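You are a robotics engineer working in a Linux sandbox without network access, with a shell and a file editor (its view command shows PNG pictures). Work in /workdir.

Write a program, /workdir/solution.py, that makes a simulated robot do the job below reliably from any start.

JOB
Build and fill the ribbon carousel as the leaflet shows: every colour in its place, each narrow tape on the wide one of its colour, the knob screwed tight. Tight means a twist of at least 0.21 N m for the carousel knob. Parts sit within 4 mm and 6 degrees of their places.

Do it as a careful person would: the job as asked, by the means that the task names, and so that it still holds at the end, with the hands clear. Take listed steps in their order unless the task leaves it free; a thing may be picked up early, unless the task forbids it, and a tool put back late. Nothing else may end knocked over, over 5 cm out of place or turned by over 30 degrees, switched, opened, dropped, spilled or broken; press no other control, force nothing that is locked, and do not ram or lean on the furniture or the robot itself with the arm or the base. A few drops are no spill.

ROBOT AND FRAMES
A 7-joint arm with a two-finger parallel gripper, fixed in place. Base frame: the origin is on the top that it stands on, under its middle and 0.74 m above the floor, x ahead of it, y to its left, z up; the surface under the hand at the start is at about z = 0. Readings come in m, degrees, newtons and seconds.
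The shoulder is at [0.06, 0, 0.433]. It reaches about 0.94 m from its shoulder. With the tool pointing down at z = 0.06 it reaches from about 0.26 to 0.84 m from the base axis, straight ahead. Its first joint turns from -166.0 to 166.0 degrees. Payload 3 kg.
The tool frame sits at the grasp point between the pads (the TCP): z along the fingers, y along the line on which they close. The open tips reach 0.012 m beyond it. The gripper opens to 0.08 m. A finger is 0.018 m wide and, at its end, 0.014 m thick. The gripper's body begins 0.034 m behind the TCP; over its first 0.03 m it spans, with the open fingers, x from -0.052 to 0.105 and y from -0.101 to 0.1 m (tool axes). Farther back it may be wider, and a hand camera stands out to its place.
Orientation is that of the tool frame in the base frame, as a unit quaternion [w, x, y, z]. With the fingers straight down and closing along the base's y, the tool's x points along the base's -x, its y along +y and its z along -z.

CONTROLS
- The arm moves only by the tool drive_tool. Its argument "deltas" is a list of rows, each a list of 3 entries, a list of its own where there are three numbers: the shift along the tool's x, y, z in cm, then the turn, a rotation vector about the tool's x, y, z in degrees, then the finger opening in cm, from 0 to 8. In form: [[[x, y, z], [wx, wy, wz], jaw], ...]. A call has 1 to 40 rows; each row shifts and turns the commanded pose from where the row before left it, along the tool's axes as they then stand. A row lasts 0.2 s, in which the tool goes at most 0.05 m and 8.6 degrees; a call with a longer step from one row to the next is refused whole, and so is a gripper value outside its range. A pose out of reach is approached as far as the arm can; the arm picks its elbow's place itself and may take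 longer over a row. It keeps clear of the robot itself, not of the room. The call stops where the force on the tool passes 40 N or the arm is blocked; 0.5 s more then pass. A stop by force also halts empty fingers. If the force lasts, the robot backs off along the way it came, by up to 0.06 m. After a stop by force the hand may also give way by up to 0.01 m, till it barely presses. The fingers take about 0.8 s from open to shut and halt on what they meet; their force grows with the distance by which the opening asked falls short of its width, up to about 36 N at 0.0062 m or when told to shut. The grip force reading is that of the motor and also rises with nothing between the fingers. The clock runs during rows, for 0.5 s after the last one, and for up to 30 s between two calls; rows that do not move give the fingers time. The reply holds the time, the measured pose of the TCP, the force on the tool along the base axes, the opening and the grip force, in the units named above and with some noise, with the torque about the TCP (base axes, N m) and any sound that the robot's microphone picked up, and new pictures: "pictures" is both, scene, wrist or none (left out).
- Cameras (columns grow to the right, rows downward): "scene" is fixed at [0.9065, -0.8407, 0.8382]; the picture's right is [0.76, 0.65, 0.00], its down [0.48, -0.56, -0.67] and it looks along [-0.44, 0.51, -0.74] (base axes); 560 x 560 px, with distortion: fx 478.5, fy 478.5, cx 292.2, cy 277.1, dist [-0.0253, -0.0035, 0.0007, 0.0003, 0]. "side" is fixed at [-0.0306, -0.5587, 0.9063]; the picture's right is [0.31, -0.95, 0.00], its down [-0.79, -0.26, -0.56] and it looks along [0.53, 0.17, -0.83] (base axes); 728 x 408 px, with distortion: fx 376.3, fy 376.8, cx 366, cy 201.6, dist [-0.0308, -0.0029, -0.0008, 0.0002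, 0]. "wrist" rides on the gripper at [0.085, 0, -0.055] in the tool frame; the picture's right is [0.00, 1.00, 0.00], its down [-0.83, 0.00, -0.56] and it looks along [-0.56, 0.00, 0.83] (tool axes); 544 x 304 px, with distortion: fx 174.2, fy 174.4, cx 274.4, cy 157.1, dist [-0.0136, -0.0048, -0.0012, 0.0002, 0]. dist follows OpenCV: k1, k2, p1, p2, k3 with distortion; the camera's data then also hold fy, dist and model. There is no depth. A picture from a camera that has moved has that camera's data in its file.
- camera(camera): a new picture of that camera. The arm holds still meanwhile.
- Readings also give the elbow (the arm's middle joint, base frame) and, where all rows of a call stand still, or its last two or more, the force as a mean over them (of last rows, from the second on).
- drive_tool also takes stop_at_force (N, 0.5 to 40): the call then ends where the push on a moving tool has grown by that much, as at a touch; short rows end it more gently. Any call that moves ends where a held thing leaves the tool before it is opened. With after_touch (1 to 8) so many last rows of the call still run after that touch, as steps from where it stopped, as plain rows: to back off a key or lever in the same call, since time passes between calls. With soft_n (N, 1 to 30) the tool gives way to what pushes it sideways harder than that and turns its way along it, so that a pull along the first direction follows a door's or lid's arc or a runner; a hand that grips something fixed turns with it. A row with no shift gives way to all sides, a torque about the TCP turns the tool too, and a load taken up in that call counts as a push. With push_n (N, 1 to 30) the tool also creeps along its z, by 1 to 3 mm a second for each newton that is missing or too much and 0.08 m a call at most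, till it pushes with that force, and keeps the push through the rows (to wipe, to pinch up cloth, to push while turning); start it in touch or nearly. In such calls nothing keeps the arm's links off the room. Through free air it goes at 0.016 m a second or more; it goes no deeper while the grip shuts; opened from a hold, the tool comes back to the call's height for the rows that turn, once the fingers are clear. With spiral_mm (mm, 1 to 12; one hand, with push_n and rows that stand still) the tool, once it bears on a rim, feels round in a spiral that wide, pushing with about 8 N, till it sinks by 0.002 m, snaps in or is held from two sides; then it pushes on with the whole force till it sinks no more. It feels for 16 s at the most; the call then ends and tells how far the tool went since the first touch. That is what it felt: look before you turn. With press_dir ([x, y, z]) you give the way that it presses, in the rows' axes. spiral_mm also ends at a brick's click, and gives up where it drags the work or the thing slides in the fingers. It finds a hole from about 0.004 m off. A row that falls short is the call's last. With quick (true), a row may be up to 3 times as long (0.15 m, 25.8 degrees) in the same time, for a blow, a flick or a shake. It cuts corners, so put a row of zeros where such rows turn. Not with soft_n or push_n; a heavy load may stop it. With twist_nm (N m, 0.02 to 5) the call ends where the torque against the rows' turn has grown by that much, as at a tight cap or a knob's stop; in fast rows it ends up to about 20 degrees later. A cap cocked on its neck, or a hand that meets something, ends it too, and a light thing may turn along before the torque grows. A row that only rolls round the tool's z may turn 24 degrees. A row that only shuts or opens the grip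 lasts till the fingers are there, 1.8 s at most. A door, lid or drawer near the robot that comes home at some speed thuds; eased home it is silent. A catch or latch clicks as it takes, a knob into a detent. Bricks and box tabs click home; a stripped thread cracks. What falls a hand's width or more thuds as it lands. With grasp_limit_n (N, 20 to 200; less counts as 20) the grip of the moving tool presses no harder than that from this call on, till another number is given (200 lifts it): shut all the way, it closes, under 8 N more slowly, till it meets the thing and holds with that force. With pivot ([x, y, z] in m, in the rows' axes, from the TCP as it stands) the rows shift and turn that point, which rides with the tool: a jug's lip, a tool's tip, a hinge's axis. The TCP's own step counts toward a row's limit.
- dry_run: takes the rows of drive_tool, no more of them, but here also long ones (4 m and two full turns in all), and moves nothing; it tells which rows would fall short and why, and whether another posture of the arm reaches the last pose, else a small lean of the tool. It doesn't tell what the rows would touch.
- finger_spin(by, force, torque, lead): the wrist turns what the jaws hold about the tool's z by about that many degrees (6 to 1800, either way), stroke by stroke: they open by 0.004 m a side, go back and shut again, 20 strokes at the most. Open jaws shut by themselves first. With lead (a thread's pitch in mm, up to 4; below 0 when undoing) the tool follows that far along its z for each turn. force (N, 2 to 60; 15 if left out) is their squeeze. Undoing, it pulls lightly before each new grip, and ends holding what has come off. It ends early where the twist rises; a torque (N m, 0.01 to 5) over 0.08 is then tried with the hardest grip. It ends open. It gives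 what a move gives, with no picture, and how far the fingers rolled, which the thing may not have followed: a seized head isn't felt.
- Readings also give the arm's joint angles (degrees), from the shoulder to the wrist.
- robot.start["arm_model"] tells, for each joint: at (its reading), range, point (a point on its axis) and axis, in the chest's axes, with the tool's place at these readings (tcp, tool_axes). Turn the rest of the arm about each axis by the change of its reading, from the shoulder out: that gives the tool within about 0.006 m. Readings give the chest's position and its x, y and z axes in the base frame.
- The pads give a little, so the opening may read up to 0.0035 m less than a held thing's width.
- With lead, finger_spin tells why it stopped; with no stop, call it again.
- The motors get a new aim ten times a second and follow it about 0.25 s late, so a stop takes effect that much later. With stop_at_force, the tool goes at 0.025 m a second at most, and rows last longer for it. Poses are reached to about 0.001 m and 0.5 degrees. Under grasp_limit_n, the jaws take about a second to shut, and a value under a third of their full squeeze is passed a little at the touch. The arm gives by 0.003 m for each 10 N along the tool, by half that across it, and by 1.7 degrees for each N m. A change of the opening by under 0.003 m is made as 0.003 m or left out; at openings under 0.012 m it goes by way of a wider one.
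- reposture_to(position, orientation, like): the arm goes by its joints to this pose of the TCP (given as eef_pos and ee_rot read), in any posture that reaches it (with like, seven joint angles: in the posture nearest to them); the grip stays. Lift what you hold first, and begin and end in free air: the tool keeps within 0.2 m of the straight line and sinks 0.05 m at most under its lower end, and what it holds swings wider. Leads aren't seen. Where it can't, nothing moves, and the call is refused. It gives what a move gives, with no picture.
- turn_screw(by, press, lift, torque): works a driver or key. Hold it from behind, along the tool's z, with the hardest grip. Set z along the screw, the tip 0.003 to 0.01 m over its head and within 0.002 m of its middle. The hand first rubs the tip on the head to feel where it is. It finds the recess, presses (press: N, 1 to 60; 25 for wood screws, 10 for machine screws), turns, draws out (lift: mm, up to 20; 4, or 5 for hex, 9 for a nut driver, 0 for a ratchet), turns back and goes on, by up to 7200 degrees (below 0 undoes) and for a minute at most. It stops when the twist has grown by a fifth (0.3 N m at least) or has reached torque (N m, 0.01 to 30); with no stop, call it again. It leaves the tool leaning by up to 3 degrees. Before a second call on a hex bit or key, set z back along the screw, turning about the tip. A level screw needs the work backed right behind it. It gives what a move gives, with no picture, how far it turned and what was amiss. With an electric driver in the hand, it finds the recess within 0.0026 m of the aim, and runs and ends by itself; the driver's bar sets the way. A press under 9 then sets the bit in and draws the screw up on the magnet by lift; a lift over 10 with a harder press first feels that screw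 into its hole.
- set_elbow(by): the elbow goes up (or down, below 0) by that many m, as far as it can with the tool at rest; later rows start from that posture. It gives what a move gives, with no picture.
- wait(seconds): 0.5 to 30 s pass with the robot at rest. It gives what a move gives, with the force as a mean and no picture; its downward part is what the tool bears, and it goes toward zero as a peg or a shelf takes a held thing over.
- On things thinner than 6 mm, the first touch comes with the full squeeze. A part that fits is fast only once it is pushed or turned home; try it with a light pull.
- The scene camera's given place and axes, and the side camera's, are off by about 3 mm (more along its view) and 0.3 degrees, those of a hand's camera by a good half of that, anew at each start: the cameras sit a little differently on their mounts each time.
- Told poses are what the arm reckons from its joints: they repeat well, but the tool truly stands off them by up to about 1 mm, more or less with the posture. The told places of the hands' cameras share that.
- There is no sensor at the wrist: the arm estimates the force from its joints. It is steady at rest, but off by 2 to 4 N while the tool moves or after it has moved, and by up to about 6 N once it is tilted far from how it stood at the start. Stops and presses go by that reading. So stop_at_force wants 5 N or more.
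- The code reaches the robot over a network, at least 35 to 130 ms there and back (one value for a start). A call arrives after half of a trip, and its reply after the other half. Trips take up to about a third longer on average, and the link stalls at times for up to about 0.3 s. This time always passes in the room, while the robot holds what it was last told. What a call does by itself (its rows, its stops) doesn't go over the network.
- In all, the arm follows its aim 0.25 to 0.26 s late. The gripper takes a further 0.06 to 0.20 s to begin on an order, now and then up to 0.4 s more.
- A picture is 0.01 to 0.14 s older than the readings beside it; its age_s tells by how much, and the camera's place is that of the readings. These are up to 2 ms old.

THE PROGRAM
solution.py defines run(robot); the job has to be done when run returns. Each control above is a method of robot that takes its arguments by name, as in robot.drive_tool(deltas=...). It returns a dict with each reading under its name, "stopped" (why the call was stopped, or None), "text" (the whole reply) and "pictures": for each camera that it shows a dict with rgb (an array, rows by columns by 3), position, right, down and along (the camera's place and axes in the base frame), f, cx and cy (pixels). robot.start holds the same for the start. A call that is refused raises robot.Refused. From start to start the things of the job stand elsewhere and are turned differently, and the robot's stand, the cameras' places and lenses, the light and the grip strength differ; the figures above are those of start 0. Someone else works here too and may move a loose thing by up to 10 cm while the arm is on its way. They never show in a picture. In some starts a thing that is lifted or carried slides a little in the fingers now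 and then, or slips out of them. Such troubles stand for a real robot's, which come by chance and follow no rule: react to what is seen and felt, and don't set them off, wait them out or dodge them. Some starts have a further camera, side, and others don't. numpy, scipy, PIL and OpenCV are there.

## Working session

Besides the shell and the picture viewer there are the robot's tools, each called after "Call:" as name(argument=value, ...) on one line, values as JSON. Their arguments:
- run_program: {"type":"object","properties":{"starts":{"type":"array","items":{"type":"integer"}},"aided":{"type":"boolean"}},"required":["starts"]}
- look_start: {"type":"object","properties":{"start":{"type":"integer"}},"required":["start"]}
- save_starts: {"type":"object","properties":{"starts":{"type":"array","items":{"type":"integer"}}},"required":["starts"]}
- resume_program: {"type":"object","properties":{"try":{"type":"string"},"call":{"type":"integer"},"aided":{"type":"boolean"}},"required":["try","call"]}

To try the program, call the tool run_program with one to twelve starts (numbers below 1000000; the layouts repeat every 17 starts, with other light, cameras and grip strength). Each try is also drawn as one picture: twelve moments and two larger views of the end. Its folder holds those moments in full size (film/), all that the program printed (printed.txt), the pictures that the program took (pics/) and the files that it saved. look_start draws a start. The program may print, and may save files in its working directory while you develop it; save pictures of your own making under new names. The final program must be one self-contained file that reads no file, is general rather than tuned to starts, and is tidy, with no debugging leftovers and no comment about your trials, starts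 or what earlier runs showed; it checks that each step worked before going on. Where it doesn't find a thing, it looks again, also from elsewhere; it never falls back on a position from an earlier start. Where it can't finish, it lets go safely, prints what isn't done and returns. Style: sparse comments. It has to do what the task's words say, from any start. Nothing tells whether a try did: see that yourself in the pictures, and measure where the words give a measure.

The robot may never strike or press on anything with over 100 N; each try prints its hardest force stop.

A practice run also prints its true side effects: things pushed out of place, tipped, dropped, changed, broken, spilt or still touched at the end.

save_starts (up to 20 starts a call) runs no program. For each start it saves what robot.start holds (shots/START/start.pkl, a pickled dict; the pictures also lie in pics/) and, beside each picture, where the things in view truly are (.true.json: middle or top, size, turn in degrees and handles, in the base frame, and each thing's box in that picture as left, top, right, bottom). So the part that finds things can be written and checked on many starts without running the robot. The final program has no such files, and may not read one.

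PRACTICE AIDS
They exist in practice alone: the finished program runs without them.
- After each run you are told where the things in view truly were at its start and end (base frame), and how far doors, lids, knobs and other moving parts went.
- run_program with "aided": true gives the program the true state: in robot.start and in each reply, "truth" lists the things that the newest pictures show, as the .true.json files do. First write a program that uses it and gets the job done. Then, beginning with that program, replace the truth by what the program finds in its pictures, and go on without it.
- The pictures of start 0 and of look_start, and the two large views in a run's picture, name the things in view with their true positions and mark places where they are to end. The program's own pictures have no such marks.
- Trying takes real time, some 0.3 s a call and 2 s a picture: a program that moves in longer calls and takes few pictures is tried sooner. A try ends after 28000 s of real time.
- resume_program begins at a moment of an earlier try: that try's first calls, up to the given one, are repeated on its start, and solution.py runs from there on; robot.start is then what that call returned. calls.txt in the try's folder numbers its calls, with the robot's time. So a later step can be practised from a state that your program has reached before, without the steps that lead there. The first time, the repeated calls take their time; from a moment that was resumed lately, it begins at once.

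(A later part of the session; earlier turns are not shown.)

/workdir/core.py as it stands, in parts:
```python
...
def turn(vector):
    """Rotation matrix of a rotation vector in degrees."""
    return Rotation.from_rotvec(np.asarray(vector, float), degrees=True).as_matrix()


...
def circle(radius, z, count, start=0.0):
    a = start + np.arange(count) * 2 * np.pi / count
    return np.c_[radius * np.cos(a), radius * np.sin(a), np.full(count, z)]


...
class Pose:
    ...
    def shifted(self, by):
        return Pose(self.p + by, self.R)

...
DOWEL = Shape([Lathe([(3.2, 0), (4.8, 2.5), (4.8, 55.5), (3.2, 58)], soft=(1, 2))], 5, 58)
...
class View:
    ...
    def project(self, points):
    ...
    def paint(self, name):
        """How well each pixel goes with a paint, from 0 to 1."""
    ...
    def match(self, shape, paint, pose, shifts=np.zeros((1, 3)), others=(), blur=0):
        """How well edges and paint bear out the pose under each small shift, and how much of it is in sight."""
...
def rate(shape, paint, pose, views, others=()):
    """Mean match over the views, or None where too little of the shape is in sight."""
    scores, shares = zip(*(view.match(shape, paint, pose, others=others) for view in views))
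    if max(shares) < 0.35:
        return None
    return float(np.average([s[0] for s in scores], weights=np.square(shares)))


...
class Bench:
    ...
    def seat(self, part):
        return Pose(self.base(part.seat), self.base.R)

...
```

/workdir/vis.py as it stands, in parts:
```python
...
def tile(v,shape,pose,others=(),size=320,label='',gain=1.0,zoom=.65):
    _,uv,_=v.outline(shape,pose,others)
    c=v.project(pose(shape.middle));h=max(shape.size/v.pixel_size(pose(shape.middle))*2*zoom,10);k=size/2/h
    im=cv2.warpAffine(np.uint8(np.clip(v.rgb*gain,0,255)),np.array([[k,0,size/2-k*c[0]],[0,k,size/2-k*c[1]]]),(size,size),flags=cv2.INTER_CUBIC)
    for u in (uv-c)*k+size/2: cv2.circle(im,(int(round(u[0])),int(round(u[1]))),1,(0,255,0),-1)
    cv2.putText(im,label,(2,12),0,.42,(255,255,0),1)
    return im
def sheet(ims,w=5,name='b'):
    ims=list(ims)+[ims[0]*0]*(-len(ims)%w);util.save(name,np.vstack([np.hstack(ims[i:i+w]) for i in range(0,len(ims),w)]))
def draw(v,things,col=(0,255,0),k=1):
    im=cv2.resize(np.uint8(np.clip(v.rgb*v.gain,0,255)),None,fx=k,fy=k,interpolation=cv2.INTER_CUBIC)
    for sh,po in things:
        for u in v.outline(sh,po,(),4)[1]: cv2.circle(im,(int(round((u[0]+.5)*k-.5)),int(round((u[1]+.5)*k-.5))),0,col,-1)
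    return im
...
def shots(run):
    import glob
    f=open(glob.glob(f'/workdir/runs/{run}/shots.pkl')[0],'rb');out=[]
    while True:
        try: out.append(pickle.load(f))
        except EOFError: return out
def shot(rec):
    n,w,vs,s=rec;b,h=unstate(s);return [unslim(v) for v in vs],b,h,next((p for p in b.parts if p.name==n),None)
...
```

Call:
run_program(starts=[30,33,18,20,32,19])

```text
start 30: the program ran to its end; ended at 339 s after 167 calls; force stops 0; side effects: none; picture: runs/023_start30/film.png
truly, at the start (base frame, m): spool dowel middle [0.442, -0.428, 0.038], turned 0.0 degrees; ribbon spool middle [0.36, -0.218, 0.022], turned 0.0 degrees; spool dowel middle [0.487, -0.428, 0.038], turned 0.0 degrees; ribbon spool middle [0.67, -0.503, 0.02], turned -104.0 degrees; spool dowel middle [0.532, -0.428, 0.038], turned 0.0 degrees; ribbon spool middle [0.774, -0.322, 0.022], turned 23.0 degrees; spool dowel middle [0.577, -0.428, 0.038], turned 0.0 degrees; ribbon spool middle [0.482, -0.504, 0.019], turned -1.0 degrees; carousel deck middle [0.22, -0.253, 0.035], turned 0.0 degrees; wide washi tape roll middle [0.686, -0.309, 0.022], turned -30.0 degrees; narrow washi tape roll middle [0.381, -0.501, 0.014], turned -60.0 degrees; wide washi tape roll middle [0.274, -0.487, 0.022], turned -67.0 degrees; narrow washi tape roll middle [0.748, -0.233, 0.017], turned -91.0 degrees; wide washi tape roll middle [0.854, -0.285, 0.022], turned 83.0 degrees; narrow washi tape roll middle [0.676, -0.411, 0.017], turned 48.0 degrees; wide washi tape roll middle [0.359, -0.324, 0.022], turned 120.0 degrees
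truly, at the end (base frame, m): spool dowel middle [0.588, -0.251, 0.036], turned -57.0 degrees; ribbon spool middle [0.36, -0.218, 0.022], turned 0.0 degrees; spool dowel middle [0.509, -0.212, 0.044], turned -98.0 degrees; ribbon spool middle [0.67, -0.503, 0.02], turned -104.0 degrees; spool dowel middle [0.448, -0.274, 0.044], turned 7.0 degrees; ribbon spool middle [0.774, -0.322, 0.022], turned 23.0 degrees; spool dowel middle [0.51, -0.335, 0.044], turned 130.0 degrees; ribbon spool middle [0.284, -0.39, 0.022], turned -34.0 degrees; carousel deck middle [0.22, -0.253, 0.035], turned 0.0 degrees; wide washi tape roll middle [0.686, -0.309, 0.022], turned -30.0 degrees; narrow washi tape roll middle [0.381, -0.501, 0.014], turned -60.0 degrees; wide washi tape roll middle [0.274, -0.487, 0.022], turned -67.0 degrees; narrow washi tape roll middle [0.748, -0.233, 0.017], turned -91.0 degrees; wide washi tape roll middle [0.823, -0.281, 0.022], turned 83.0 degrees; narrow washi tape roll middle [0.676, -0.411, 0.017], turned 48.0 degrees; wide washi tape roll middle [0.359, -0.324, 0.022], turned 120.0 degrees
dowel 1: no pose of the arm serves; trying again
dowel 1: no pose of the arm serves; trying again
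dowel 1: no pose of the arm serves; trying again
dowel 1: no pose of the arm serves; trying again
dowel 1: no pose of the arm serves; trying again
Stopped: a step of the leaflet could not be finished.
Not done: dowel 1, teal spool, orange spool, purple spool, red spool, deck, wide green tape, wide yellow tape, wide blue tape, wide pink tape, narrow green tape, narrow yellow tape, narrow blue tape, narrow pink tape, sleeve, knob.

start 33: the program ran to its end; ended at 1018 s after 448 calls; force stops 0; side effects: none; picture: runs/023_start33/film.png
truly, at the start (base frame, m): spool dowel middle [0.428, 0.342, 0.038], turned 90.0 degrees; ribbon spool middle [0.218, 0.26, 0.022], turned 90.0 degrees; spool dowel middle [0.428, 0.387, 0.038], turned 90.0 degrees; ribbon spool middle [0.484, 0.467, 0.022], turned 174.0 degrees; spool dowel middle [0.428, 0.432, 0.038], turned 90.0 degrees; ribbon spool middle [0.483, 0.589, 0.022], turned 105.0 degrees; spool dowel middle [0.428, 0.477, 0.038], turned 90.0 degrees; ribbon spool middle [0.296, 0.255, 0.022], turned -32.0 degrees; carousel deck middle [0.253, 0.12, 0.035], turned 90.0 degrees; wide washi tape roll middle [0.452, 0.727, 0.022], turned 88.0 degrees; narrow washi tape roll middle [0.504, 0.26, 0.014], turned 169.0 degrees; wide washi tape roll middle [0.405, 0.033, 0.022], turned 125.0 degrees; narrow washi tape roll middle [0.157, 0.758, 0.015], turned -85.0 degrees; wide washi tape roll middle [0.325, 0.673, 0.022], turned -150.0 degrees; narrow washi tape roll middle [0.217, 0.624, 0.017], turned 17.0 degrees; wide washi tape roll middle [0.314, 0.797, 0.02], turned -16.0 degrees
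truly, at the end (base frame, m): spool dowel middle [0.273, 0.471, 0.044], turned 103.0 degrees; ribbon spool middle [0.272, 0.471, 0.044], turned 70.0 degrees; spool dowel middle [0.212, 0.409, 0.044], turned -92.0 degrees; ribbon spool middle [0.212, 0.408, 0.044], turned 45.0 degrees; spool dowel middle [0.274, 0.347, 0.044], turned 115.0 degrees; ribbon spool middle [0.275, 0.347, 0.044], turned 52.0 degrees; spool dowel middle [0.336, 0.41, 0.044], turned -141.0 degrees; ribbon spool middle [0.336, 0.411, 0.044], turned -21.0 degrees; carousel deck middle [0.273, 0.409, 0.089], turned 91.0 degrees; wide washi tape roll middle [0.234, 0.448, 0.082], turned -60.0 degrees; narrow washi tape roll middle [0.505, 0.26, 0.013], turned 168.0 degrees; wide washi tape roll middle [0.236, 0.371, 0.082], turned 126.0 degrees; narrow washi tape roll middle [0.156, 0.758, 0.014], turned -85.0 degrees; wide washi tape roll middle [0.313, 0.372, 0.082], turned 124.0 degrees; narrow washi tape roll middle [0.217, 0.624, 0.017], turned 17.0 degrees; wide washi tape roll middle [0.314, 0.798, 0.019], turned -14.0 degrees
Stopped: a step of the leaflet could not be finished.
Not done: wide green tape, narrow green tape, narrow yellow tape, narrow blue tape, narrow pink tape, sleeve, knob.

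start 18: the program ran to its end; ended at 943 s after 663 calls; force stops 0; side effects: none; picture: runs/023_start18/film.png
truly, at the start (base frame, m): spool dowel middle [0.428, -0.458, 0.038], turned 90.0 degrees; ribbon spool middle [0.218, -0.54, 0.022], turned 90.0 degrees; spool dowel middle [0.428, -0.413, 0.038], turned 90.0 degrees; ribbon spool middle [0.308, -0.24, 0.022], turned 90.0 degrees; spool dowel middle [0.428, -0.368, 0.038], turned 90.0 degrees; ribbon spool middle [0.228, -0.213, 0.022], turned -37.0 degrees; spool dowel middle [0.428, -0.323, 0.038], turned 90.0 degrees; ribbon spool middle [0.507, -0.506, 0.019], turned -66.0 degrees; carousel deck middle [0.253, -0.68, 0.035], turned 90.0 degrees; wide washi tape roll middle [0.483, -0.181, 0.022], turned -120.0 degrees; narrow washi tape roll middle [0.485, -0.386, 0.017], turned 142.0 degrees; wide washi tape roll middle [0.383, -0.566, 0.022], turned 175.0 degrees; narrow washi tape roll middle [0.374, -0.04, 0.017], turned -162.0 degrees; wide washi tape roll middle [0.479, -0.088, 0.022], turned 151.0 degrees; narrow washi tape roll middle [0.337, -0.167, 0.017], turned 131.0 degrees; wide washi tape roll middle [0.429, -0.262, 0.022], turned -113.0 degrees
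truly, at the end (base frame, m): spool dowel middle [0.273, -0.328, 0.044], turned -99.0 degrees; ribbon spool middle [0.273, -0.328, 0.044], turned 10.0 degrees; spool dowel middle [0.211, -0.39, 0.044], turned 94.0 degrees; ribbon spool middle [0.211, -0.39, 0.044], turned 20.0 degrees; spool dowel middle [0.274, -0.452, 0.044], turned -177.0 degrees; ribbon spool middle [0.273, -0.452, 0.044], turned -167.0 degrees; spool dowel middle [0.335, -0.39, 0.044], turned -79.0 degrees; ribbon spool middle [0.336, -0.39, 0.044], turned 145.0 degrees; carousel deck middle [0.273, -0.39, 0.089], turned 92.0 degrees; wide washi tape roll middle [0.235, -0.354, 0.082], turned 72.0 degrees; narrow washi tape roll middle [0.235, -0.354, 0.102], turned 73.0 degrees; wide washi tape roll middle [0.237, -0.43, 0.082], turned -174.0 degrees; narrow washi tape roll middle [0.236, -0.431, 0.102], turned -21.0 degrees; wide washi tape roll middle [0.313, -0.428, 0.082], turned -16.0 degrees; narrow washi tape roll middle [0.313, -0.428, 0.102], turned 72.0 degrees; wide washi tape roll middle [0.311, -0.35, 0.082], turned -140.0 degrees
Stopped: a step of the leaflet could not be finished.
Not done: knob.

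start 20: the program crashed; ended at 0 s after 0 calls; force stops 0; side effects: none; picture: runs/023_start20/film.png
truly, at the start (base frame, m): spool dowel middle [0.545, -0.06, 0.038], turned 45.0 degrees; ribbon spool middle [0.355, -0.007, 0.022], turned -144.0 degrees; spool dowel middle [0.577, -0.029, 0.038], turned 45.0 degrees; ribbon spool middle [0.781, 0.089, 0.022], turned 113.0 degrees; spool dowel middle [0.608, 0.003, 0.038], turned 45.0 degrees; ribbon spool middle [0.579, 0.197, 0.022], turned -124.0 degrees; spool dowel middle [0.64, 0.035, 0.038], turned 45.0 degrees; ribbon spool middle [0.68, 0.0, 0.022], turned -162.0 degrees; carousel deck middle [0.264, -0.094, 0.035], turned 45.0 degrees; wide washi tape roll middle [0.706, 0.294, 0.022], turned -4.0 degrees; narrow washi tape roll middle [0.496, -0.165, 0.017], turned -89.0 degrees; wide washi tape roll middle [0.442, -0.108, 0.022], turned 71.0 degrees; narrow washi tape roll middle [0.65, 0.435, 0.014], turned 122.0 degrees; wide washi tape roll middle [0.559, 0.284, 0.022], turned -66.0 degrees; narrow washi tape roll middle [0.737, 0.202, 0.017], turned -93.0 degrees; wide washi tape roll middle [0.567, -0.122, 0.022], turned -61.0 degrees
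truly, at the end (base frame, m): spool dowel middle [0.545, -0.06, 0.038], turned 45.0 degrees; ribbon spool middle [0.355, -0.007, 0.022], turned -144.0 degrees; spool dowel middle [0.577, -0.029, 0.038], turned 45.0 degrees; ribbon spool middle [0.781, 0.089, 0.022], turned 113.0 degrees; spool dowel middle [0.608, 0.003, 0.038], turned 45.0 degrees; ribbon spool middle [0.579, 0.197, 0.022], turned -124.0 degrees; spool dowel middle [0.64, 0.035, 0.038], turned 45.0 degrees; ribbon spool middle [0.68, 0.0, 0.022], turned -162.0 degrees; carousel deck middle [0.264, -0.094, 0.035], turned 45.0 degrees; wide washi tape roll middle [0.706, 0.294, 0.022], turned -4.0 degrees; narrow washi tape roll middle [0.496, -0.165, 0.017], turned -89.0 degrees; wide washi tape roll middle [0.442, -0.108, 0.022], turned 71.0 degrees; narrow washi tape roll middle [0.65, 0.435, 0.014], turned 122.0 degrees; wide washi tape roll middle [0.559, 0.284, 0.022], turned -66.0 degrees; narrow washi tape roll middle [0.737, 0.202, 0.017], turned -93.0 degrees; wide washi tape roll middle [0.567, -0.122, 0.022], turned -61.0 degrees
Traceback (most recent call last):
  File "solution.py", line 1744, in run
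    job.build()
    ~~~~~~~~~^^
  File "solution.py", line 1713, in build
    self.find_kit()
    ~~~~~~~~~~~~~^^
  File "solution.py", line 1377, in find_kit
    if self.bench.find_base(view):
       ~~~~~~~~~~~~~~~~~~~~^^^^^^
  File "solution.py", line 632, in find_base
    score, mat = scan(MAT, None, mats, [view], 0.03, 0.005)[0]
                 ~~~~~~~~~~~~~~~~~~~~~~~~~~~~~~~~~~~~~~~~~~^^^
IndexError: list index out of range

start 32: the program ran to its end; ended at 1163 s after 694 calls; force stops 0; side effects: none; picture: runs/023_start32/film.png
truly, at the start (base frame, m): spool dowel middle [0.58, -0.025, 0.038], turned 45.0 degrees; ribbon spool middle [0.374, 0.073, 0.022], turned 178.0 degrees; spool dowel middle [0.612, 0.007, 0.038], turned 45.0 degrees; ribbon spool middle [0.591, 0.286, 0.022], turned 48.0 degrees; spool dowel middle [0.644, 0.039, 0.038], turned 45.0 degrees; ribbon spool middle [0.629, 0.419, 0.019], turned 126.0 degrees; spool dowel middle [0.676, 0.07, 0.038], turned 45.0 degrees; ribbon spool middle [0.415, -0.233, 0.022], turned 59.0 degrees; carousel deck middle [0.299, -0.059, 0.035], turned 45.0 degrees; wide washi tape roll middle [0.783, 0.345, 0.022], turned -70.0 degrees; narrow washi tape roll middle [0.423, 0.001, 0.017], turned -154.0 degrees; wide washi tape roll middle [0.484, -0.176, 0.022], turned 17.0 degrees; narrow washi tape roll middle [0.731, 0.222, 0.017], turned 130.0 degrees; wide washi tape roll middle [0.807, 0.249, 0.022], turned 93.0 degrees; narrow washi tape roll middle [0.622, -0.048, 0.017], turned 122.0 degrees; wide washi tape roll middle [0.563, -0.112, 0.022], turned -13.0 degrees
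truly, at the end (base frame, m): spool dowel middle [0.537, 0.162, 0.044], turned 57.0 degrees; ribbon spool middle [0.536, 0.161, 0.044], turned -177.0 degrees; spool dowel middle [0.45, 0.163, 0.044], turned -131.0 degrees; ribbon spool middle [0.451, 0.162, 0.044], turned -114.0 degrees; spool dowel middle [0.45, 0.075, 0.044], turned 61.0 degrees; ribbon spool middle [0.451, 0.076, 0.044], turned 6.0 degrees; spool dowel middle [0.537, 0.074, 0.044], turned 148.0 degrees; ribbon spool middle [0.536, 0.074, 0.044], turned 153.0 degrees; carousel deck middle [0.493, 0.118, 0.089], turned 44.0 degrees; wide washi tape roll middle [0.494, 0.171, 0.082], turned -147.0 degrees; narrow washi tape roll middle [0.493, 0.171, 0.102], turned 137.0 degrees; wide washi tape roll middle [0.439, 0.119, 0.082], turned 41.0 degrees; narrow washi tape roll middle [0.439, 0.119, 0.102], turned 63.0 degrees; wide washi tape roll middle [0.491, 0.064, 0.082], turned 87.0 degrees; narrow washi tape roll middle [0.491, 0.063, 0.102], turned 73.0 degrees; wide washi tape roll middle [0.546, 0.117, 0.082], turned 41.0 degrees
deck: the deck left the fingers; trying again
Stopped: a step of the leaflet could not be finished.
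Not done: knob.

start 19: the program ran to its end; ended at 1114 s after 514 calls; force stops 0; side effects: none; picture: runs/023_start19/film.png
truly, at the start (base frame, m): spool dowel middle [0.616, 0.01, 0.038], turned 45.0 degrees; ribbon spool middle [0.409, 0.1, 0.022], turned 45.0 degrees; spool dowel middle [0.647, 0.042, 0.038], turned 45.0 degrees; ribbon spool middle [0.81, 0.369, 0.022], turned -119.0 degrees; spool dowel middle [0.679, 0.074, 0.038], turned 45.0 degrees; ribbon spool middle [0.716, 0.207, 0.022], turned 136.0 degrees; spool dowel middle [0.711, 0.106, 0.038], turned 45.0 degrees; ribbon spool middle [0.472, 0.037, 0.022], turned 45.0 degrees; carousel deck middle [0.37, -0.056, 0.035], turned -41.0 degrees; wide washi tape roll middle [0.734, 0.313, 0.022], turned 45.0 degrees; narrow washi tape roll middle [0.576, -0.091, 0.017], turned 96.0 degrees; wide washi tape roll middle [0.503, -0.122, 0.022], turned -94.0 degrees; narrow washi tape roll middle [0.678, 0.468, 0.013], turned 51.0 degrees; wide washi tape roll middle [0.695, 0.377, 0.022], turned -10.0 degrees; narrow washi tape roll middle [0.799, 0.274, 0.017], turned 0.0 degrees; wide washi tape roll middle [0.782, 0.103, 0.022], turned 0.0 degrees
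truly, at the end (base frame, m): spool dowel middle [0.57, 0.208, 0.044], turned 121.0 degrees; ribbon spool middle [0.569, 0.207, 0.044], turned 50.0 degrees; spool dowel middle [0.483, 0.207, 0.044], turned -95.0 degrees; ribbon spool middle [0.484, 0.208, 0.044], turned 25.0 degrees; spool dowel middle [0.484, 0.12, 0.044], turned 61.0 degrees; ribbon spool middle [0.485, 0.12, 0.044], turned 75.0 degrees; spool dowel middle [0.571, 0.121, 0.044], turned 171.0 degrees; ribbon spool middle [0.57, 0.121, 0.044], turned 21.0 degrees; carousel deck middle [0.528, 0.163, 0.088], turned -45.0 degrees; wide washi tape roll middle [0.527, 0.217, 0.081], turned 20.0 degrees; narrow washi tape roll middle [0.527, 0.217, 0.101], turned -40.0 degrees; wide washi tape roll middle [0.475, 0.164, 0.081], turned -148.0 degrees; narrow washi tape roll middle [0.474, 0.163, 0.101], turned -136.0 degrees; wide washi tape roll middle [0.528, 0.11, 0.081], turned 7.0 degrees; narrow washi tape roll middle [0.527, 0.109, 0.101], turned -113.0 degrees; wide washi tape roll middle [0.581, 0.163, 0.081], turned -155.0 degrees
The carousel is built and its knob is tight.
```

```bash
cd /workdir; grep -v '^route' runs/023_start30/log.txt | cut -c1-170 | head -70
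```

```text
calibrated [1.55, -0.23, 0.28] [-0.1949, 0.2412, 0.0469] [0.5099, -0.2734, 0.009] [-4.27, -9.29, 0.0] [0.72, 0.72, 0.65] [0.99, 1.0, 1.0]
  rack 0.607 None
stock sleeve [0.43, 0.31, 0.29] 0.43
== dowel 1 call 12 t 20.8
 grasp dowel 1 0.68 [0.0, 0.0, -1.0] -130.0
  rack 0.539 [-0.3786, -0.1156, 0.2431]
 grasp dowel 1 0.545 [0.0, 0.0, -1.0] -130.0
  rack 0.589 [-0.4521, 0.0347, 0.3738]
  force 34.2
  closed 0.009 0.01 [0.04, -0.0, 44.9]
 berth 0.305 -40.089
  held 0.687 [-0.65, 0.17, 16.7] [-0.01, 9.57, -0.0]
  base 0.628 [-0.85, -0.11, -0.0] -0.166
 berth 0.998 -40.256
  held 0.661 [-4.22, -0.03, 11.69] [0.01, -19.89, -0.0]
  base 0.627 [0.09, 0.04, 0.0] 0.001
 berth 2.225 -130.258
  held 0.698 [0.916, 0.0018, 0.0216] [-0.0, 0.06, -0.0]
  base 0.635 [-0.13, 0.47, 0.0] 0.064
  gap [-0.58, -0.17, 2.68] 0.0
  gap [-0.58, -0.17, 2.68] 0.0
  base 0.672 [0.29, -0.16, 0.0] -0.078
  after 0.146 [0.18, 0.14, 12.33] 0.161
== dowel 1 call 33 t 71.7
stock dowel 1 [0.34, 0.3, 0.29] 0.303
stock dowel 1 [0.4, 0.24, 0.22] 0.401
HEMMED dowel 1 [0.4496, -0.4123, 0.0131] [1.0, -0.0, -0.02]
== dowel 2 call 45 t 99.7
 grasp dowel 2 0.819 [0.0, 0.0, -1.0] -130.0
  rack 0.565 [-0.03, -0.3, 0.67]
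 grasp dowel 2 0.636 [0.0, 0.0, -1.0] -130.0
  rack 0.622 [-0.08, 0.19, 0.64]
  force 34.3
  closed 0.009 0.01 [-0.0, -0.0, 44.8]
 berth 0.402 129.732
  held 0.761 [-0.31, 0.27, -0.14] [-0.0, 0.22, 0.0]
  base 0.801 [0.46, -0.63, 0.0] 0.101
  gap [-0.18, 0.44, 14.94] 0.0
  spiral stopped in row 2: it sank and bears again, or is held from two sides; the commanded pose is now the measured one
  gap [-0.1809, 0.4402, 0.3383] 0.0
  base 0.781 [-0.05, -0.07, 0.0] 0.055
  after 0.722 [-0.02, 0.19, -0.43] 0.078
== dowel 3 call 62 t 130.8
 grasp dowel 3 0.551 [0.0, 0.0, -1.0] 130.0
  rack 0.597 [0.82, 1.05, 0.47]
 grasp dowel 3 0.537 [0.0, 0.0, -1.0] 130.0
  rack 0.69 [-0.1589, 0.1956, 0.4309]
  force 34.3
  closed 0.009 0.01 [-0.5, 0.0, 45.3]
 berth 0.19 139.888
  held 0.736 [-0.31, 0.25, -0.15] [-0.01, 0.33, 0.0]
  base 0.727 [0.58, 1.04, 0.0] 0.139
  gap [-0.19, -0.11, 14.35] 0.0
  spiral stopped in row 2: it sank and bears again, or is held from two sides; the commanded pose is now the measured one
  gap [-1.19, -1.41, -0.25] 0.0
  base 0.755 [-0.71, -0.43, 0.0] 0.2
  after 0.764 [-0.2, -0.13, -0.15] 0.049
== dowel 4 call 80 t 157.9
 grasp dowel 4 0.428 [0.0, 0.0, -1.0] 100.0
  rack 0.642 [0.2742, 0.0471, 0.1546]
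 grasp dowel 4 0.416 [0.0, 0.0, -1.0] 100.0
  rack 0.703 [0.1116, -0.2406, 0.1722]
  force 34.2
  closed 0.009 0.01 [0.37, 0.0, 45.2]
 berth 0.428 -129.774
  held 0.714 [-0.29, 0.34, -0.16] [-0.01, 0.75, 0.0]
  base 0.674 [-0.64, -0.04, 0.0] -0.05
  gap [0.18, -0.36, -0.05] 0.0
  gap [0.18, -0.36, -0.05] 0.0
  base 0.672 [0.26, 0.02, 0.0] 0.045
```

```bash
cd /workdir && for s in 18 32; do echo == $s; sed -n '/== knob/,$p' runs/023_start$s/log.txt | grep -v '^route' | cut -c1-170 | head -40; done
```

```text
== 18
== knob call 317 t 527.2
 grasp knob 7.509 [0.11, -0.29, -0.95] 110.001
  spot knob 0.684 [-1.83, 0.5, 0.08] [0.3907, -0.7465, 0.009] 0.022
 grasp knob 7.322 [0.11, -0.29, -0.95] 109.993
  spot knob 0.672 [0.13, 0.06, -0.18] [0.3908, -0.7465, 0.0088] 0.039
  force 25.0
  closed 0.03 0.031 [7.66, 0.0, 23.18]
  held 0.714 [-0.4, 0.01, -0.28] [-0.0, 0.21, 0.0]
== knob call 332 t 563.5
 grasp knob 0.132 [0.0, 0.0, -1.0] 150.0
  spot knob 0.583 [-0.334, -0.6417, 0.0746] [0.2083, -0.6342, 0.0091] 0.009
 grasp knob 0.094 [-0.0, -0.0, -1.0] 150.0
  spot knob 0.661 [-0.148, 0.4353, 0.1913] [0.2082, -0.6338, 0.0093] 0.021
  force 24.5
  closed 0.03 0.031 [0.33, 0.0, 24.83]
 berth 0.093 -147.861
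  held 0.691 [-0.36, 0.01, -0.34] [-0.0, 0.51, 0.0]
  base 0.624 [-0.45, -0.17, 0.0] -0.052
  gap [-0.45, -0.16, 11.61] 8.5
  gap [-0.45, -0.16, 11.61] 8.5
 berth 0.04 -167.913
  held 0.617 [0.01, -0.01, -0.1] [0.0, 0.86, -0.0]
  base 0.617 [0.3, 0.27, 0.0] -0.043
  gap [0.06, -0.06, 12.41] 8.5
  gap [0.06, -0.06, 12.41] 8.5
 berth 0.041 172.044
  held 0.596 [0.11, 0.0, -0.05] [0.0, 0.43, -0.0]
  base 0.627 [-0.44, 0.67, 0.0] 0.064
  gap [0.44, -0.41, 12.25] 8.5
  gap [0.44, -0.41, 12.25] 8.5
  held 0.732 [0.13, -0.0, -0.1] [-0.0, -0.05, 0.0]
== knob call 362 t 598.4
 grasp knob 0.059 [0.0, 0.0, -1.0] -140.0
  spot knob 0.589 [-0.1349, -0.5103, 0.0917] [0.3882, -0.209, 0.0091] 0.007
 grasp knob 0.058 [0.0, 0.0, -1.0] -140.0
  spot knob 0.569 [0.423, 0.0125, 0.1756] [0.3886, -0.209, 0.0093] 0.015
  force 25.0
  closed 0.03 0.031 [-0.25, 0.0, 24.33]
 berth 0.056 162.108
  held 0.55 [-0.18, -0.0, 0.0] [0.0, 0.48, -0.0]
== 32
== knob call 329 t 574.9
 grasp knob 0.101 [-0.0, -0.0, -1.0] 130.0
  spot knob 0.5 [-0.55, 0.55, -0.05] [0.4589, -0.0887, 0.0088] 0.005
 grasp knob 0.061 [-0.0, -0.0, -1.0] 130.0
  spot knob 0.578 [-0.04, -0.03, 0.31] [0.4589, -0.0888, 0.0091] 0.035
  force 33.7
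  closed 0.03 0.031 [-0.11, 0.0, 25.18]
 berth 0.057 -175.439
  held 0.66 [0.14, -0.16, -0.42] [-0.0, 0.28, 0.0]
  base 0.64 [-0.13, -0.06, 0.0] -0.14
  gap [0.27, -0.06, 11.94] 8.5
  gap [0.27, -0.06, 11.94] 8.5
 berth 0.041 164.422
  held 0.685 [0.37, -0.0, -0.26] [-0.01, 0.3, 0.0]
  base 0.619 [-0.1, 0.04, 0.0] -0.123
  gap [0.49, -0.22, 12.1] 8.5
  gap [0.49, -0.22, 12.1] 8.5
 berth 0.04 144.298
  held 0.704 [0.24, -0.1, -0.16] [-0.0, 0.44, 0.0]
  base 0.618 [0.1, -0.07, 0.0] 0.287
  gap [-0.53, 0.28, 11.05] 8.5
  gap [-0.53, 0.28, 11.05] 8.5
  held 0.708 [-0.07, 0.07, 0.01] [-0.0, 0.97, 0.0]
== knob call 361 t 615.7
 grasp knob 0.059 [0.0, 0.0, -1.0] 90.0
  spot knob 0.453 [0.25, 0.09, -0.03] [0.4479, -0.0759, 0.009] 0.006
 grasp knob 0.055 [0.0, -0.0, -1.0] 90.0
  spot knob 0.536 [0.03, -0.16, 0.32] [0.4479, -0.076, 0.0093] 0.014
  force 33.7
  closed 0.03 0.031 [0.3, 0.0, 24.21]
 berth 0.053 144.585
  held 0.724 [1.06, -0.2, 0.12] [-0.0, 0.55, 0.0]
  base 0.613 [0.03, -0.17, 0.0] -0.052
  gap [0.44, 0.26, 12.25] 8.5
  gap [0.44, 0.26, 12.25] 8.5
 berth 0.041 124.533
  held 0.612 [0.24, 0.02, -0.16] [-0.0, 0.55, 0.0]
  base 0.632 [0.16, 0.17, 0.0] -0.003
  gap [-0.05, -0.2, 12.6] 8.5
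  spiral stopped in row 2: it sank and bears again, or is held from two sides; the commanded pose is now the measured one
```

```bash
cd /workdir && for r in 014_start14 014_start7 019_start9 019_start4 021_start10 021_start6 021_start8 021_start11 021_start12 023_start19; do echo == $r; sed -n '/== knob/,$p' runs/$r/log.txt | grep -E 'gap|spiral|spun|tight|== knob' | cut -c1-110 | tail -12 | tr '\n' ';' | sed 's/  */ /g; s/stopped in row 2: //g'; echo; done
```

```text
== 014_start14
== knob call 312 t 490.5; gap [0.61, 0.23, 11.85];
== 014_start7
== knob call 312 t 509.7; gap [-0.54, 0.01, 9.35];
== 019_start9
== knob call 311 t 508.6; gap [-0.15, 0.04, 9.83] 9.0; spun False 0.521 6.916 [0.0, -0.0, 0.01]; spun False 0.557 4.682 [0.0, -0.0, 0.0]; spun False 0.558 1.959 [0.0, -0.0, 0.0]; spun True 0.641 1.768 [0.0, -0.0, 0.0]; tight True;
== 019_start4
== knob call 318 t 486.7; gap [-0.08, 0.0, 12.14] 9.0; spun False 0.691 7.473 [-0.0, -0.0, 0.01]; spun False 0.671 5.05 [-0.0, -0.0, 0.01]; spun False 0.676 2.304 [-0.0, -0.0, 0.0]; spun True 0.681 1.515 [-0.0, -0.0, 0.0]; tight True;
== 021_start10
== knob call 335 t 578.6; gap [-0.15, 0.25, 12.32] 8.5; spun False 0.614 5.394 [-0.0, -0.0, 0.01]; spun False 0.612 3.439 [-0.0, -0.0, 0.0]; spun False 0.616 1.13 [-0.0, 0.0, 0.0]; spun True 0.615 0.289 [-0.0, 0.0, 0.0]; tight True;
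== 021_start6
== knob call 334 t 571.8; gap [-0.49, 0.43, 8.55] 8.5; spun False 0.534 5.271 [0.0, -0.0, 0.01]; spun False 0.53 2.777 [-0.0, -0.0, 0.0]; spun False 0.554 -0.041 [0.0, -0.0, 0.0]; spun True 0.476 0.105 [0.0, -0.0, 0.0]; tight True;
== 021_start8
== knob call 368 t 576.9; gap [0.07, 0.31, 9.67] 8.5; spun False 0.564 0.195 [0.0, -0.0, 0.01]; spun False 0.586 0.381 [0.0, -0.0, 0.0]; spun False 0.555 3.365 [0.0, -0.0, -0.0]; spun False 0.594 0.34 [0.0, -0.0, 0.0]; spun True 0.61 0.425 [0.0, -0.0, 0.0]; tight True;
== 021_start11
== knob call 313 t 499.5; gap [1.25, -0.73, 8.26] 8.5; spun False 0.607 5.488 [0.0, -0.0, 0.01]; spun False 0.588 3.063 [0.0, 0.0, 0.0]; spun False 0.578 0.605 [0.0, -0.0, 0.0]; spun True 0.583 0.568 [0.0, -0.0, 0.0]; tight True;
== 021_start12
== knob call 316 t 511.8; gap [-0.14, -0.21, 12.12] 8.5; spun False 0.687 5.952 [-0.0, -0.0, 0.01]; spun False 0.689 3.662 [0.0, -0.0, 0.0]; spun False 0.65 1.087 [-0.0, -0.0, 0.0]; spun True 0.672 -0.268 [0.0, -0.0, 0.0]; tight True;
== 023_start19
 gap [0.23, 0.52, 11.62] 8.5;== knob call 452 t 866.0;== knob call 469 t 890.2; gap [0.6, -0.06, 12.05] 8.5; gap [0.6, -0.06, 12.05] 8.5; gap [0.17, -0.44, 6.72] 8.5; gap [0.17, -0.44, 6.72] 8.5; spun False 0.659 5.411 [0.0, -0.0, 0.0]; spun False 0.687 2.895 [0.0, -0.0, 0.0]; spun False 0.673 0.456 [0.0, -0.0, 0.0]; spun True 0.696 0.432 [0.0, -0.0, 0.0]; tight True;
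```

```bash
cd /workdir && grep -v '^route' runs/023_start30/log.txt | cut -c1-170 | sed -n '71,120p'; python3 - <<'E'
from vis import *
r=shots('023_start30')
print([(i,x[0],x[1]) for i,x in enumerate(r[:12])])
ims=[]
for i in (3,4,5,6):
    vs,b,h,p=shot(r[i]); v=vs[0]
    if h: ims.append(tile(v,DOWEL,v.hand.pose@h.pose,size=300,label=f'{i} {r[i][1]}',zoom=1.4))
    else: ims.append(tile(v,DOWEL,b.seat(p),size=300,label=f'{i} {r[i][1]}',zoom=1.4))
sheet(ims,4)
E
```

```text
  after 0.742 [-0.1, 0.07, 0.07] 0.101
== dowel 1 call 97 t 180.8
HEMMED dowel 1 [0.4496, -0.4123, 0.0131] [1.0, -0.0, -0.02]
 grasp teal spool 3.21 [-0.01, 0.26, -0.97] -98.924
  spot teal spool 0.914 [-0.23, 0.89, -0.2] [0.4812, -0.5008, 0.0062] 15.11
 grasp teal spool 3.176 [-0.0, 0.26, -0.97] -99.664
  spot teal spool 0.886 [-0.06, 0.09, 0.1] [0.4811, -0.5007, 0.0063] 15.21
  force 33.7
  closed 0.051 0.052 [-0.08, -0.0, 20.98]
  held 0.828 [-3.05, 0.28, 16.68] [-0.01, 1.53, 0.0]
  spot dowel 1 0.248 [15.22, -0.76, -0.8] [0.4648, -0.413, 0.0123] 91.103
== dowel 1 call 117 t 219.6
stock dowel 1 [0.3, 0.23, 0.21] 0.296
stock dowel 1 [0.23, 0.21, 0.2] 0.099
stock dowel 1 [0.33, 0.27, 0.24] 0.327
HEMMED dowel 1 [0.89, -0.31, 0.0] [0.01, 1.0, 0.03]
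 grasp wide yellow tape 7.755 [0.49, -0.09, -0.87] -10.001
  spot wide yellow tape 0.946 [-0.78, 0.03, -0.05] [0.854, -0.286, 0.009] 0.01
  twins 0.935 0.776
 grasp wide yellow tape 7.447 [0.49, -0.09, -0.87] -10.005
  spot wide yellow tape 0.956 [0.01, -0.17, 0.42] [0.854, -0.2862, 0.0095] 0.108
  force 34.4
  closed 0.043 0.044 [-7.59, 0.0, 16.9]
TROUBLE no pose of the arm serves [0.8207, -0.2803, 0.0951] 0.043
TROUBLE no pose of the arm serves [0.8217, -0.2801, 0.1143] 0.043
TROUBLE no pose of the arm serves [0.821, -0.2807, 0.1342] 0.043
TROUBLE no pose of the arm serves [0.8209, -0.2803, 0.155] 0.043
TROUBLE no pose of the arm serves [0.8213, -0.2807, 0.1747] 0.043
== end call 164 t 327.9
[(0, 'all', 'survey'), (1, 'dowel 1', 'far'), (2, 'dowel 1', 'near'), (3, 'dowel 1', 'over'), (4, 'dowel 1', 'over'), (5, 'dowel 1', 'over'), (6, 'dowel 1', 'after'), (7, 'dowel 1', 'survey'), (8, 'dowel 1', 'survey'), (9, 'dowel 2', 'far'), (10, 'dowel 2', 'near'), (11, 'dowel 2', 'over')]
```

View /workdir/view/b.png

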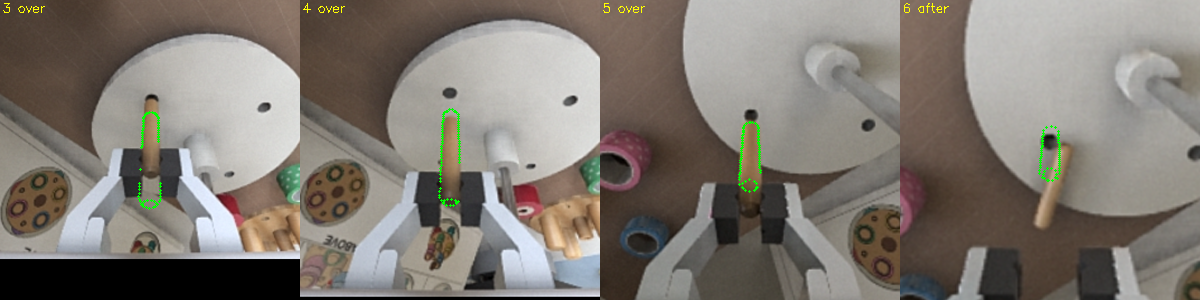

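```bash
cd /workdir && python3 - <<'E'
import glob,re,ast
import numpy as np
n=0
for f in sorted(glob.glob('runs/0[12]*/log.txt')):
    if f.startswith('runs/022') or f<'runs/014': continue
    part=None;g=None
    for l in open(f):
        if l.startswith(' grasp'): part=' '.join(l.split('[')[0].split()[1:-1]); g=l[l.index('['):l.index(']')+1]
        m=re.match(r'  held (\S+) (\[.*?\]) (\[.*?\])',l)
        if m:
            n+=1
            s=np.array(ast.literal_eval(m[2]));r=np.array(ast.literal_eval(m[3]))
            if np.abs(s).max()>2 or np.abs(r).max()>3 or float(m[1])<.45: print(f[5:-8],part,g,m[1],s,r)
print(n)
E
grep -v '^route' runs/023_start33/log.txt | sed -n '/== wide green/,$p' | grep -E '==|HEMM|grasp|TROUB' | cut -c1-130 | head -30
```

```text
014_start2 narrow yellow tape [-0.0, -0.0, -1.0] 0.606 [ 2.16 -0.24  0.88] [-0.01  0.09  0.  ]
021_start6 narrow green tape [0.35, -0.22, -0.91] 0.575 [-0.97 -0.07  1.81] [ 0.04  3.41 -0.  ]
021_start8 wide pink tape [-0.11, 0.25, -0.96] 0.715 [-0.15  0.33 -0.99] [ 0.06 -8.61 -0.01]
021_start8 knob [0.0, -0.0, -1.0] 0.533 [-2.51  0.11  2.05] [ 0.01  0.68 -0.  ]
023_start18 knob [0.0, 0.0, -1.0] 0.598 [-1.27 -0.05  1.4 ] [-0.    8.02 -0.  ]
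023_start18 knob [0.0, 0.0, -1.0] 0.611 [-1.03  0.    1.25] [-0.    7.82 -0.  ]
023_start19 knob [-0.0, 0.0, -1.0] 0.548 [-1.06 -0.08  1.71] [-0.    8.69 -0.  ]
023_start30 dowel 1 [0.0, 0.0, -1.0] 0.687 [-0.65  0.17 16.7 ] [-0.01  9.57 -0.  ]
023_start30 dowel 1 [0.0, 0.0, -1.0] 0.661 [-4.22 -0.03 11.69] [ 1.000e-02 -1.989e+01 -0.000e+00]
023_start30 teal spool [-0.0, 0.26, -0.97] 0.828 [-3.05  0.28 16.68] [-0.01  1.53  0.  ]
023_start33 purple spool [-0.0, 0.0, -1.0] 0.693 [0.61 0.63 2.55] [ 0.02  0.54 -0.  ]
449
== wide green tape call 359 t 809.1
HEMMED wide green tape [0.312, 0.7931, 0.0071] [-0.0, 0.4, 0.92]
== wide yellow tape call 359 t 809.1
 grasp wide yellow tape 0.358 [0.0, 0.0, -1.0] 70.0
 grasp wide yellow tape 0.327 [0.0, -0.0, -1.0] 70.0
== wide blue tape call 377 t 851.7
 grasp wide blue tape 0.576 [0.0, 0.0, -1.0] -100.0
 grasp wide blue tape 0.428 [0.0, 0.0, -1.0] -100.0
== wide pink tape call 394 t 875.9
 grasp wide pink tape 5.244 [0.15, 0.27, -0.95] -120.0
 grasp wide pink tape 5.193 [0.15, 0.27, -0.95] -120.006
== wide green tape call 411 t 915.8
HEMMED wide green tape [0.312, 0.7931, 0.0071] [-0.0, 0.4, 0.92]
== wide green tape call 417 t 933.9
HEMMED wide green tape [0.313, 0.7935, 0.0068] [-0.0, 0.39, 0.92]
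== wide green tape call 423 t 950.4
HEMMED wide green tape [0.313, 0.7935, 0.0067] [0.0, 0.39, 0.92]
== wide green tape call 429 t 966.5
HEMMED wide green tape [0.3129, 0.7936, 0.0066] [0.0, 0.39, 0.92]
== wide green tape call 435 t 983.1
HEMMED wide green tape [0.3131, 0.7936, 0.0067] [-0.0, 0.39, 0.92]
== wide green tape call 441 t 999.5
HEMMED wide green tape [0.313, 0.7936, 0.0066] [0.0, 0.39, 0.92]
== end call 447 t 1016.3
```

```bash
cd /workdir && cat > /tmp/a.py <<'E'
from vis import *
r=shots('023_start30')
vs,b,h0,p=shot(r[3])
ims=[]
for i in (3,4,5):
    vs,b,h,p=shot(r[i]); v=vs[0]; tool=v.hand.pose
    print(i)
    for pitch in (-15,-10,-5,0,5,10,15):
        row=[]
        for z in np.arange(0,.03,.001):
            for x in np.arange(-.004,.0041,.001):
                po=tool@Pose((x,0,0),turn(Y*pitch))@Pose((0,0,z))@h0.pose
                if abs(x)<1e-6: row.append((rate(DOWEL,None,po,[v]) or 0,rate(DOWEL,'wood',po,[v]) or 0,z,po))
        m=max(row,key=lambda t:t[0]); m2=max(row,key=lambda t:t[1])
        print('  ',pitch,round(m[0],2),round(m[2]*1000),round(m2[1],2),round(m2[2]*1000))
        if pitch==0: ims.append(tile(v,DOWEL,m[3],size=330,zoom=.8)); ims.append(tile(v,DOWEL,m[3].shifted(Z*.0),size=330,zoom=.8)*0+cv2.resize(np.uint8(v.rgb[95:215,214:334]),(330,330),interpolation=cv2.INTER_CUBIC))
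sheet(ims[:4],4)
E
python3 /tmp/a.py 2>&1 || PYTHONPATH=. python3 /tmp/a.py
```

```text
3
   -15 0.52 20 0.47 29
   -10 0.56 29 0.55 29
   -5 0.65 29 0.6 22
   0 0.7 14 0.59 14
   5 0.72 14 0.59 14
   10 0.66 10 0.53 9
   15 0.61 6 0.5 6
4
   -15 0.48 29 0.51 29
   -10 0.57 29 0.59 29
   -5 0.62 24 0.62 23
   0 0.66 14 0.6 14
   5 0.65 8 0.55 8
   10 0.62 4 0.52 4
   15 0.52 2 0.44 3
5
   -15 0.59 27 0.59 28
   -10 0.61 26 0.66 29
   -5 0.67 24 0.72 24
   0 0.7 29 0.71 15
   5 0.66 22 0.66 9
   10 0.64 15 0.64 14
   15 0.57 10 0.6 9
```

```bash
cd /workdir && cat > /tmp/a.py <<'E'
from vis import *
r=shots('023_start30')
vs,b,h,p=shot(r[7])
ims=[]
for v in vs:
    im=draw(v,[]); 
    u=v.project(np.array([0.588,-0.251,0.036])); cv2.circle(im,tuple(np.int32(u)),28,(0,255,0),1)
    ims.append(im)
for v in vs: ims.append(np.uint8(np.dstack([v.paint('wood')*255]*3)))
ims=[cv2.resize(i,None,fx=.8,fy=.8,interpolation=cv2.INTER_AREA) for i in ims]
sheet(ims,3)
E
PYTHONPATH=. python3 /tmp/a.py
```

```text
Traceback (most recent call last):
  File "/tmp/a.py", line 1, in <module>
    from vis import *
  File "/workdir/vis.py", line 1, in <module>
    from core import *
  File "/workdir/core.py", line 8, in <module>
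    import cv2
ModuleNotFoundError: No module named 'cv2'
```

View /workdir/view/b.png

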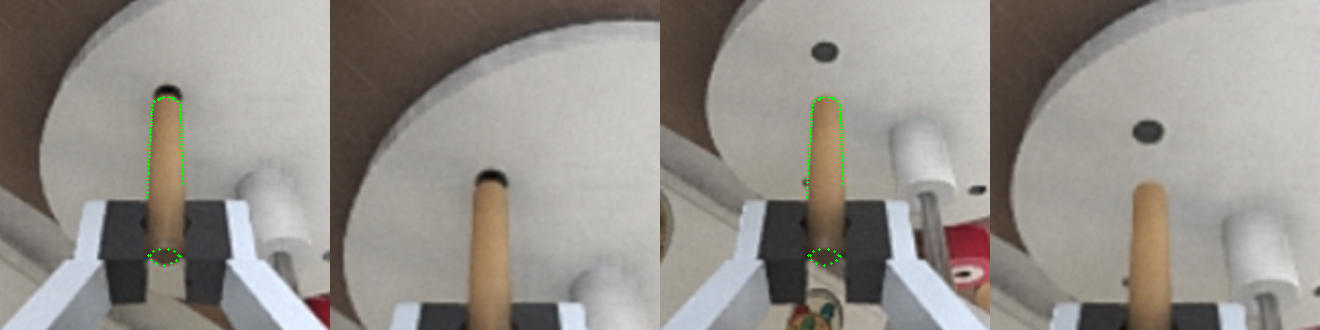

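```bash
cd /workdir && python3 /tmp/a.py
```

```text
(no output)
```

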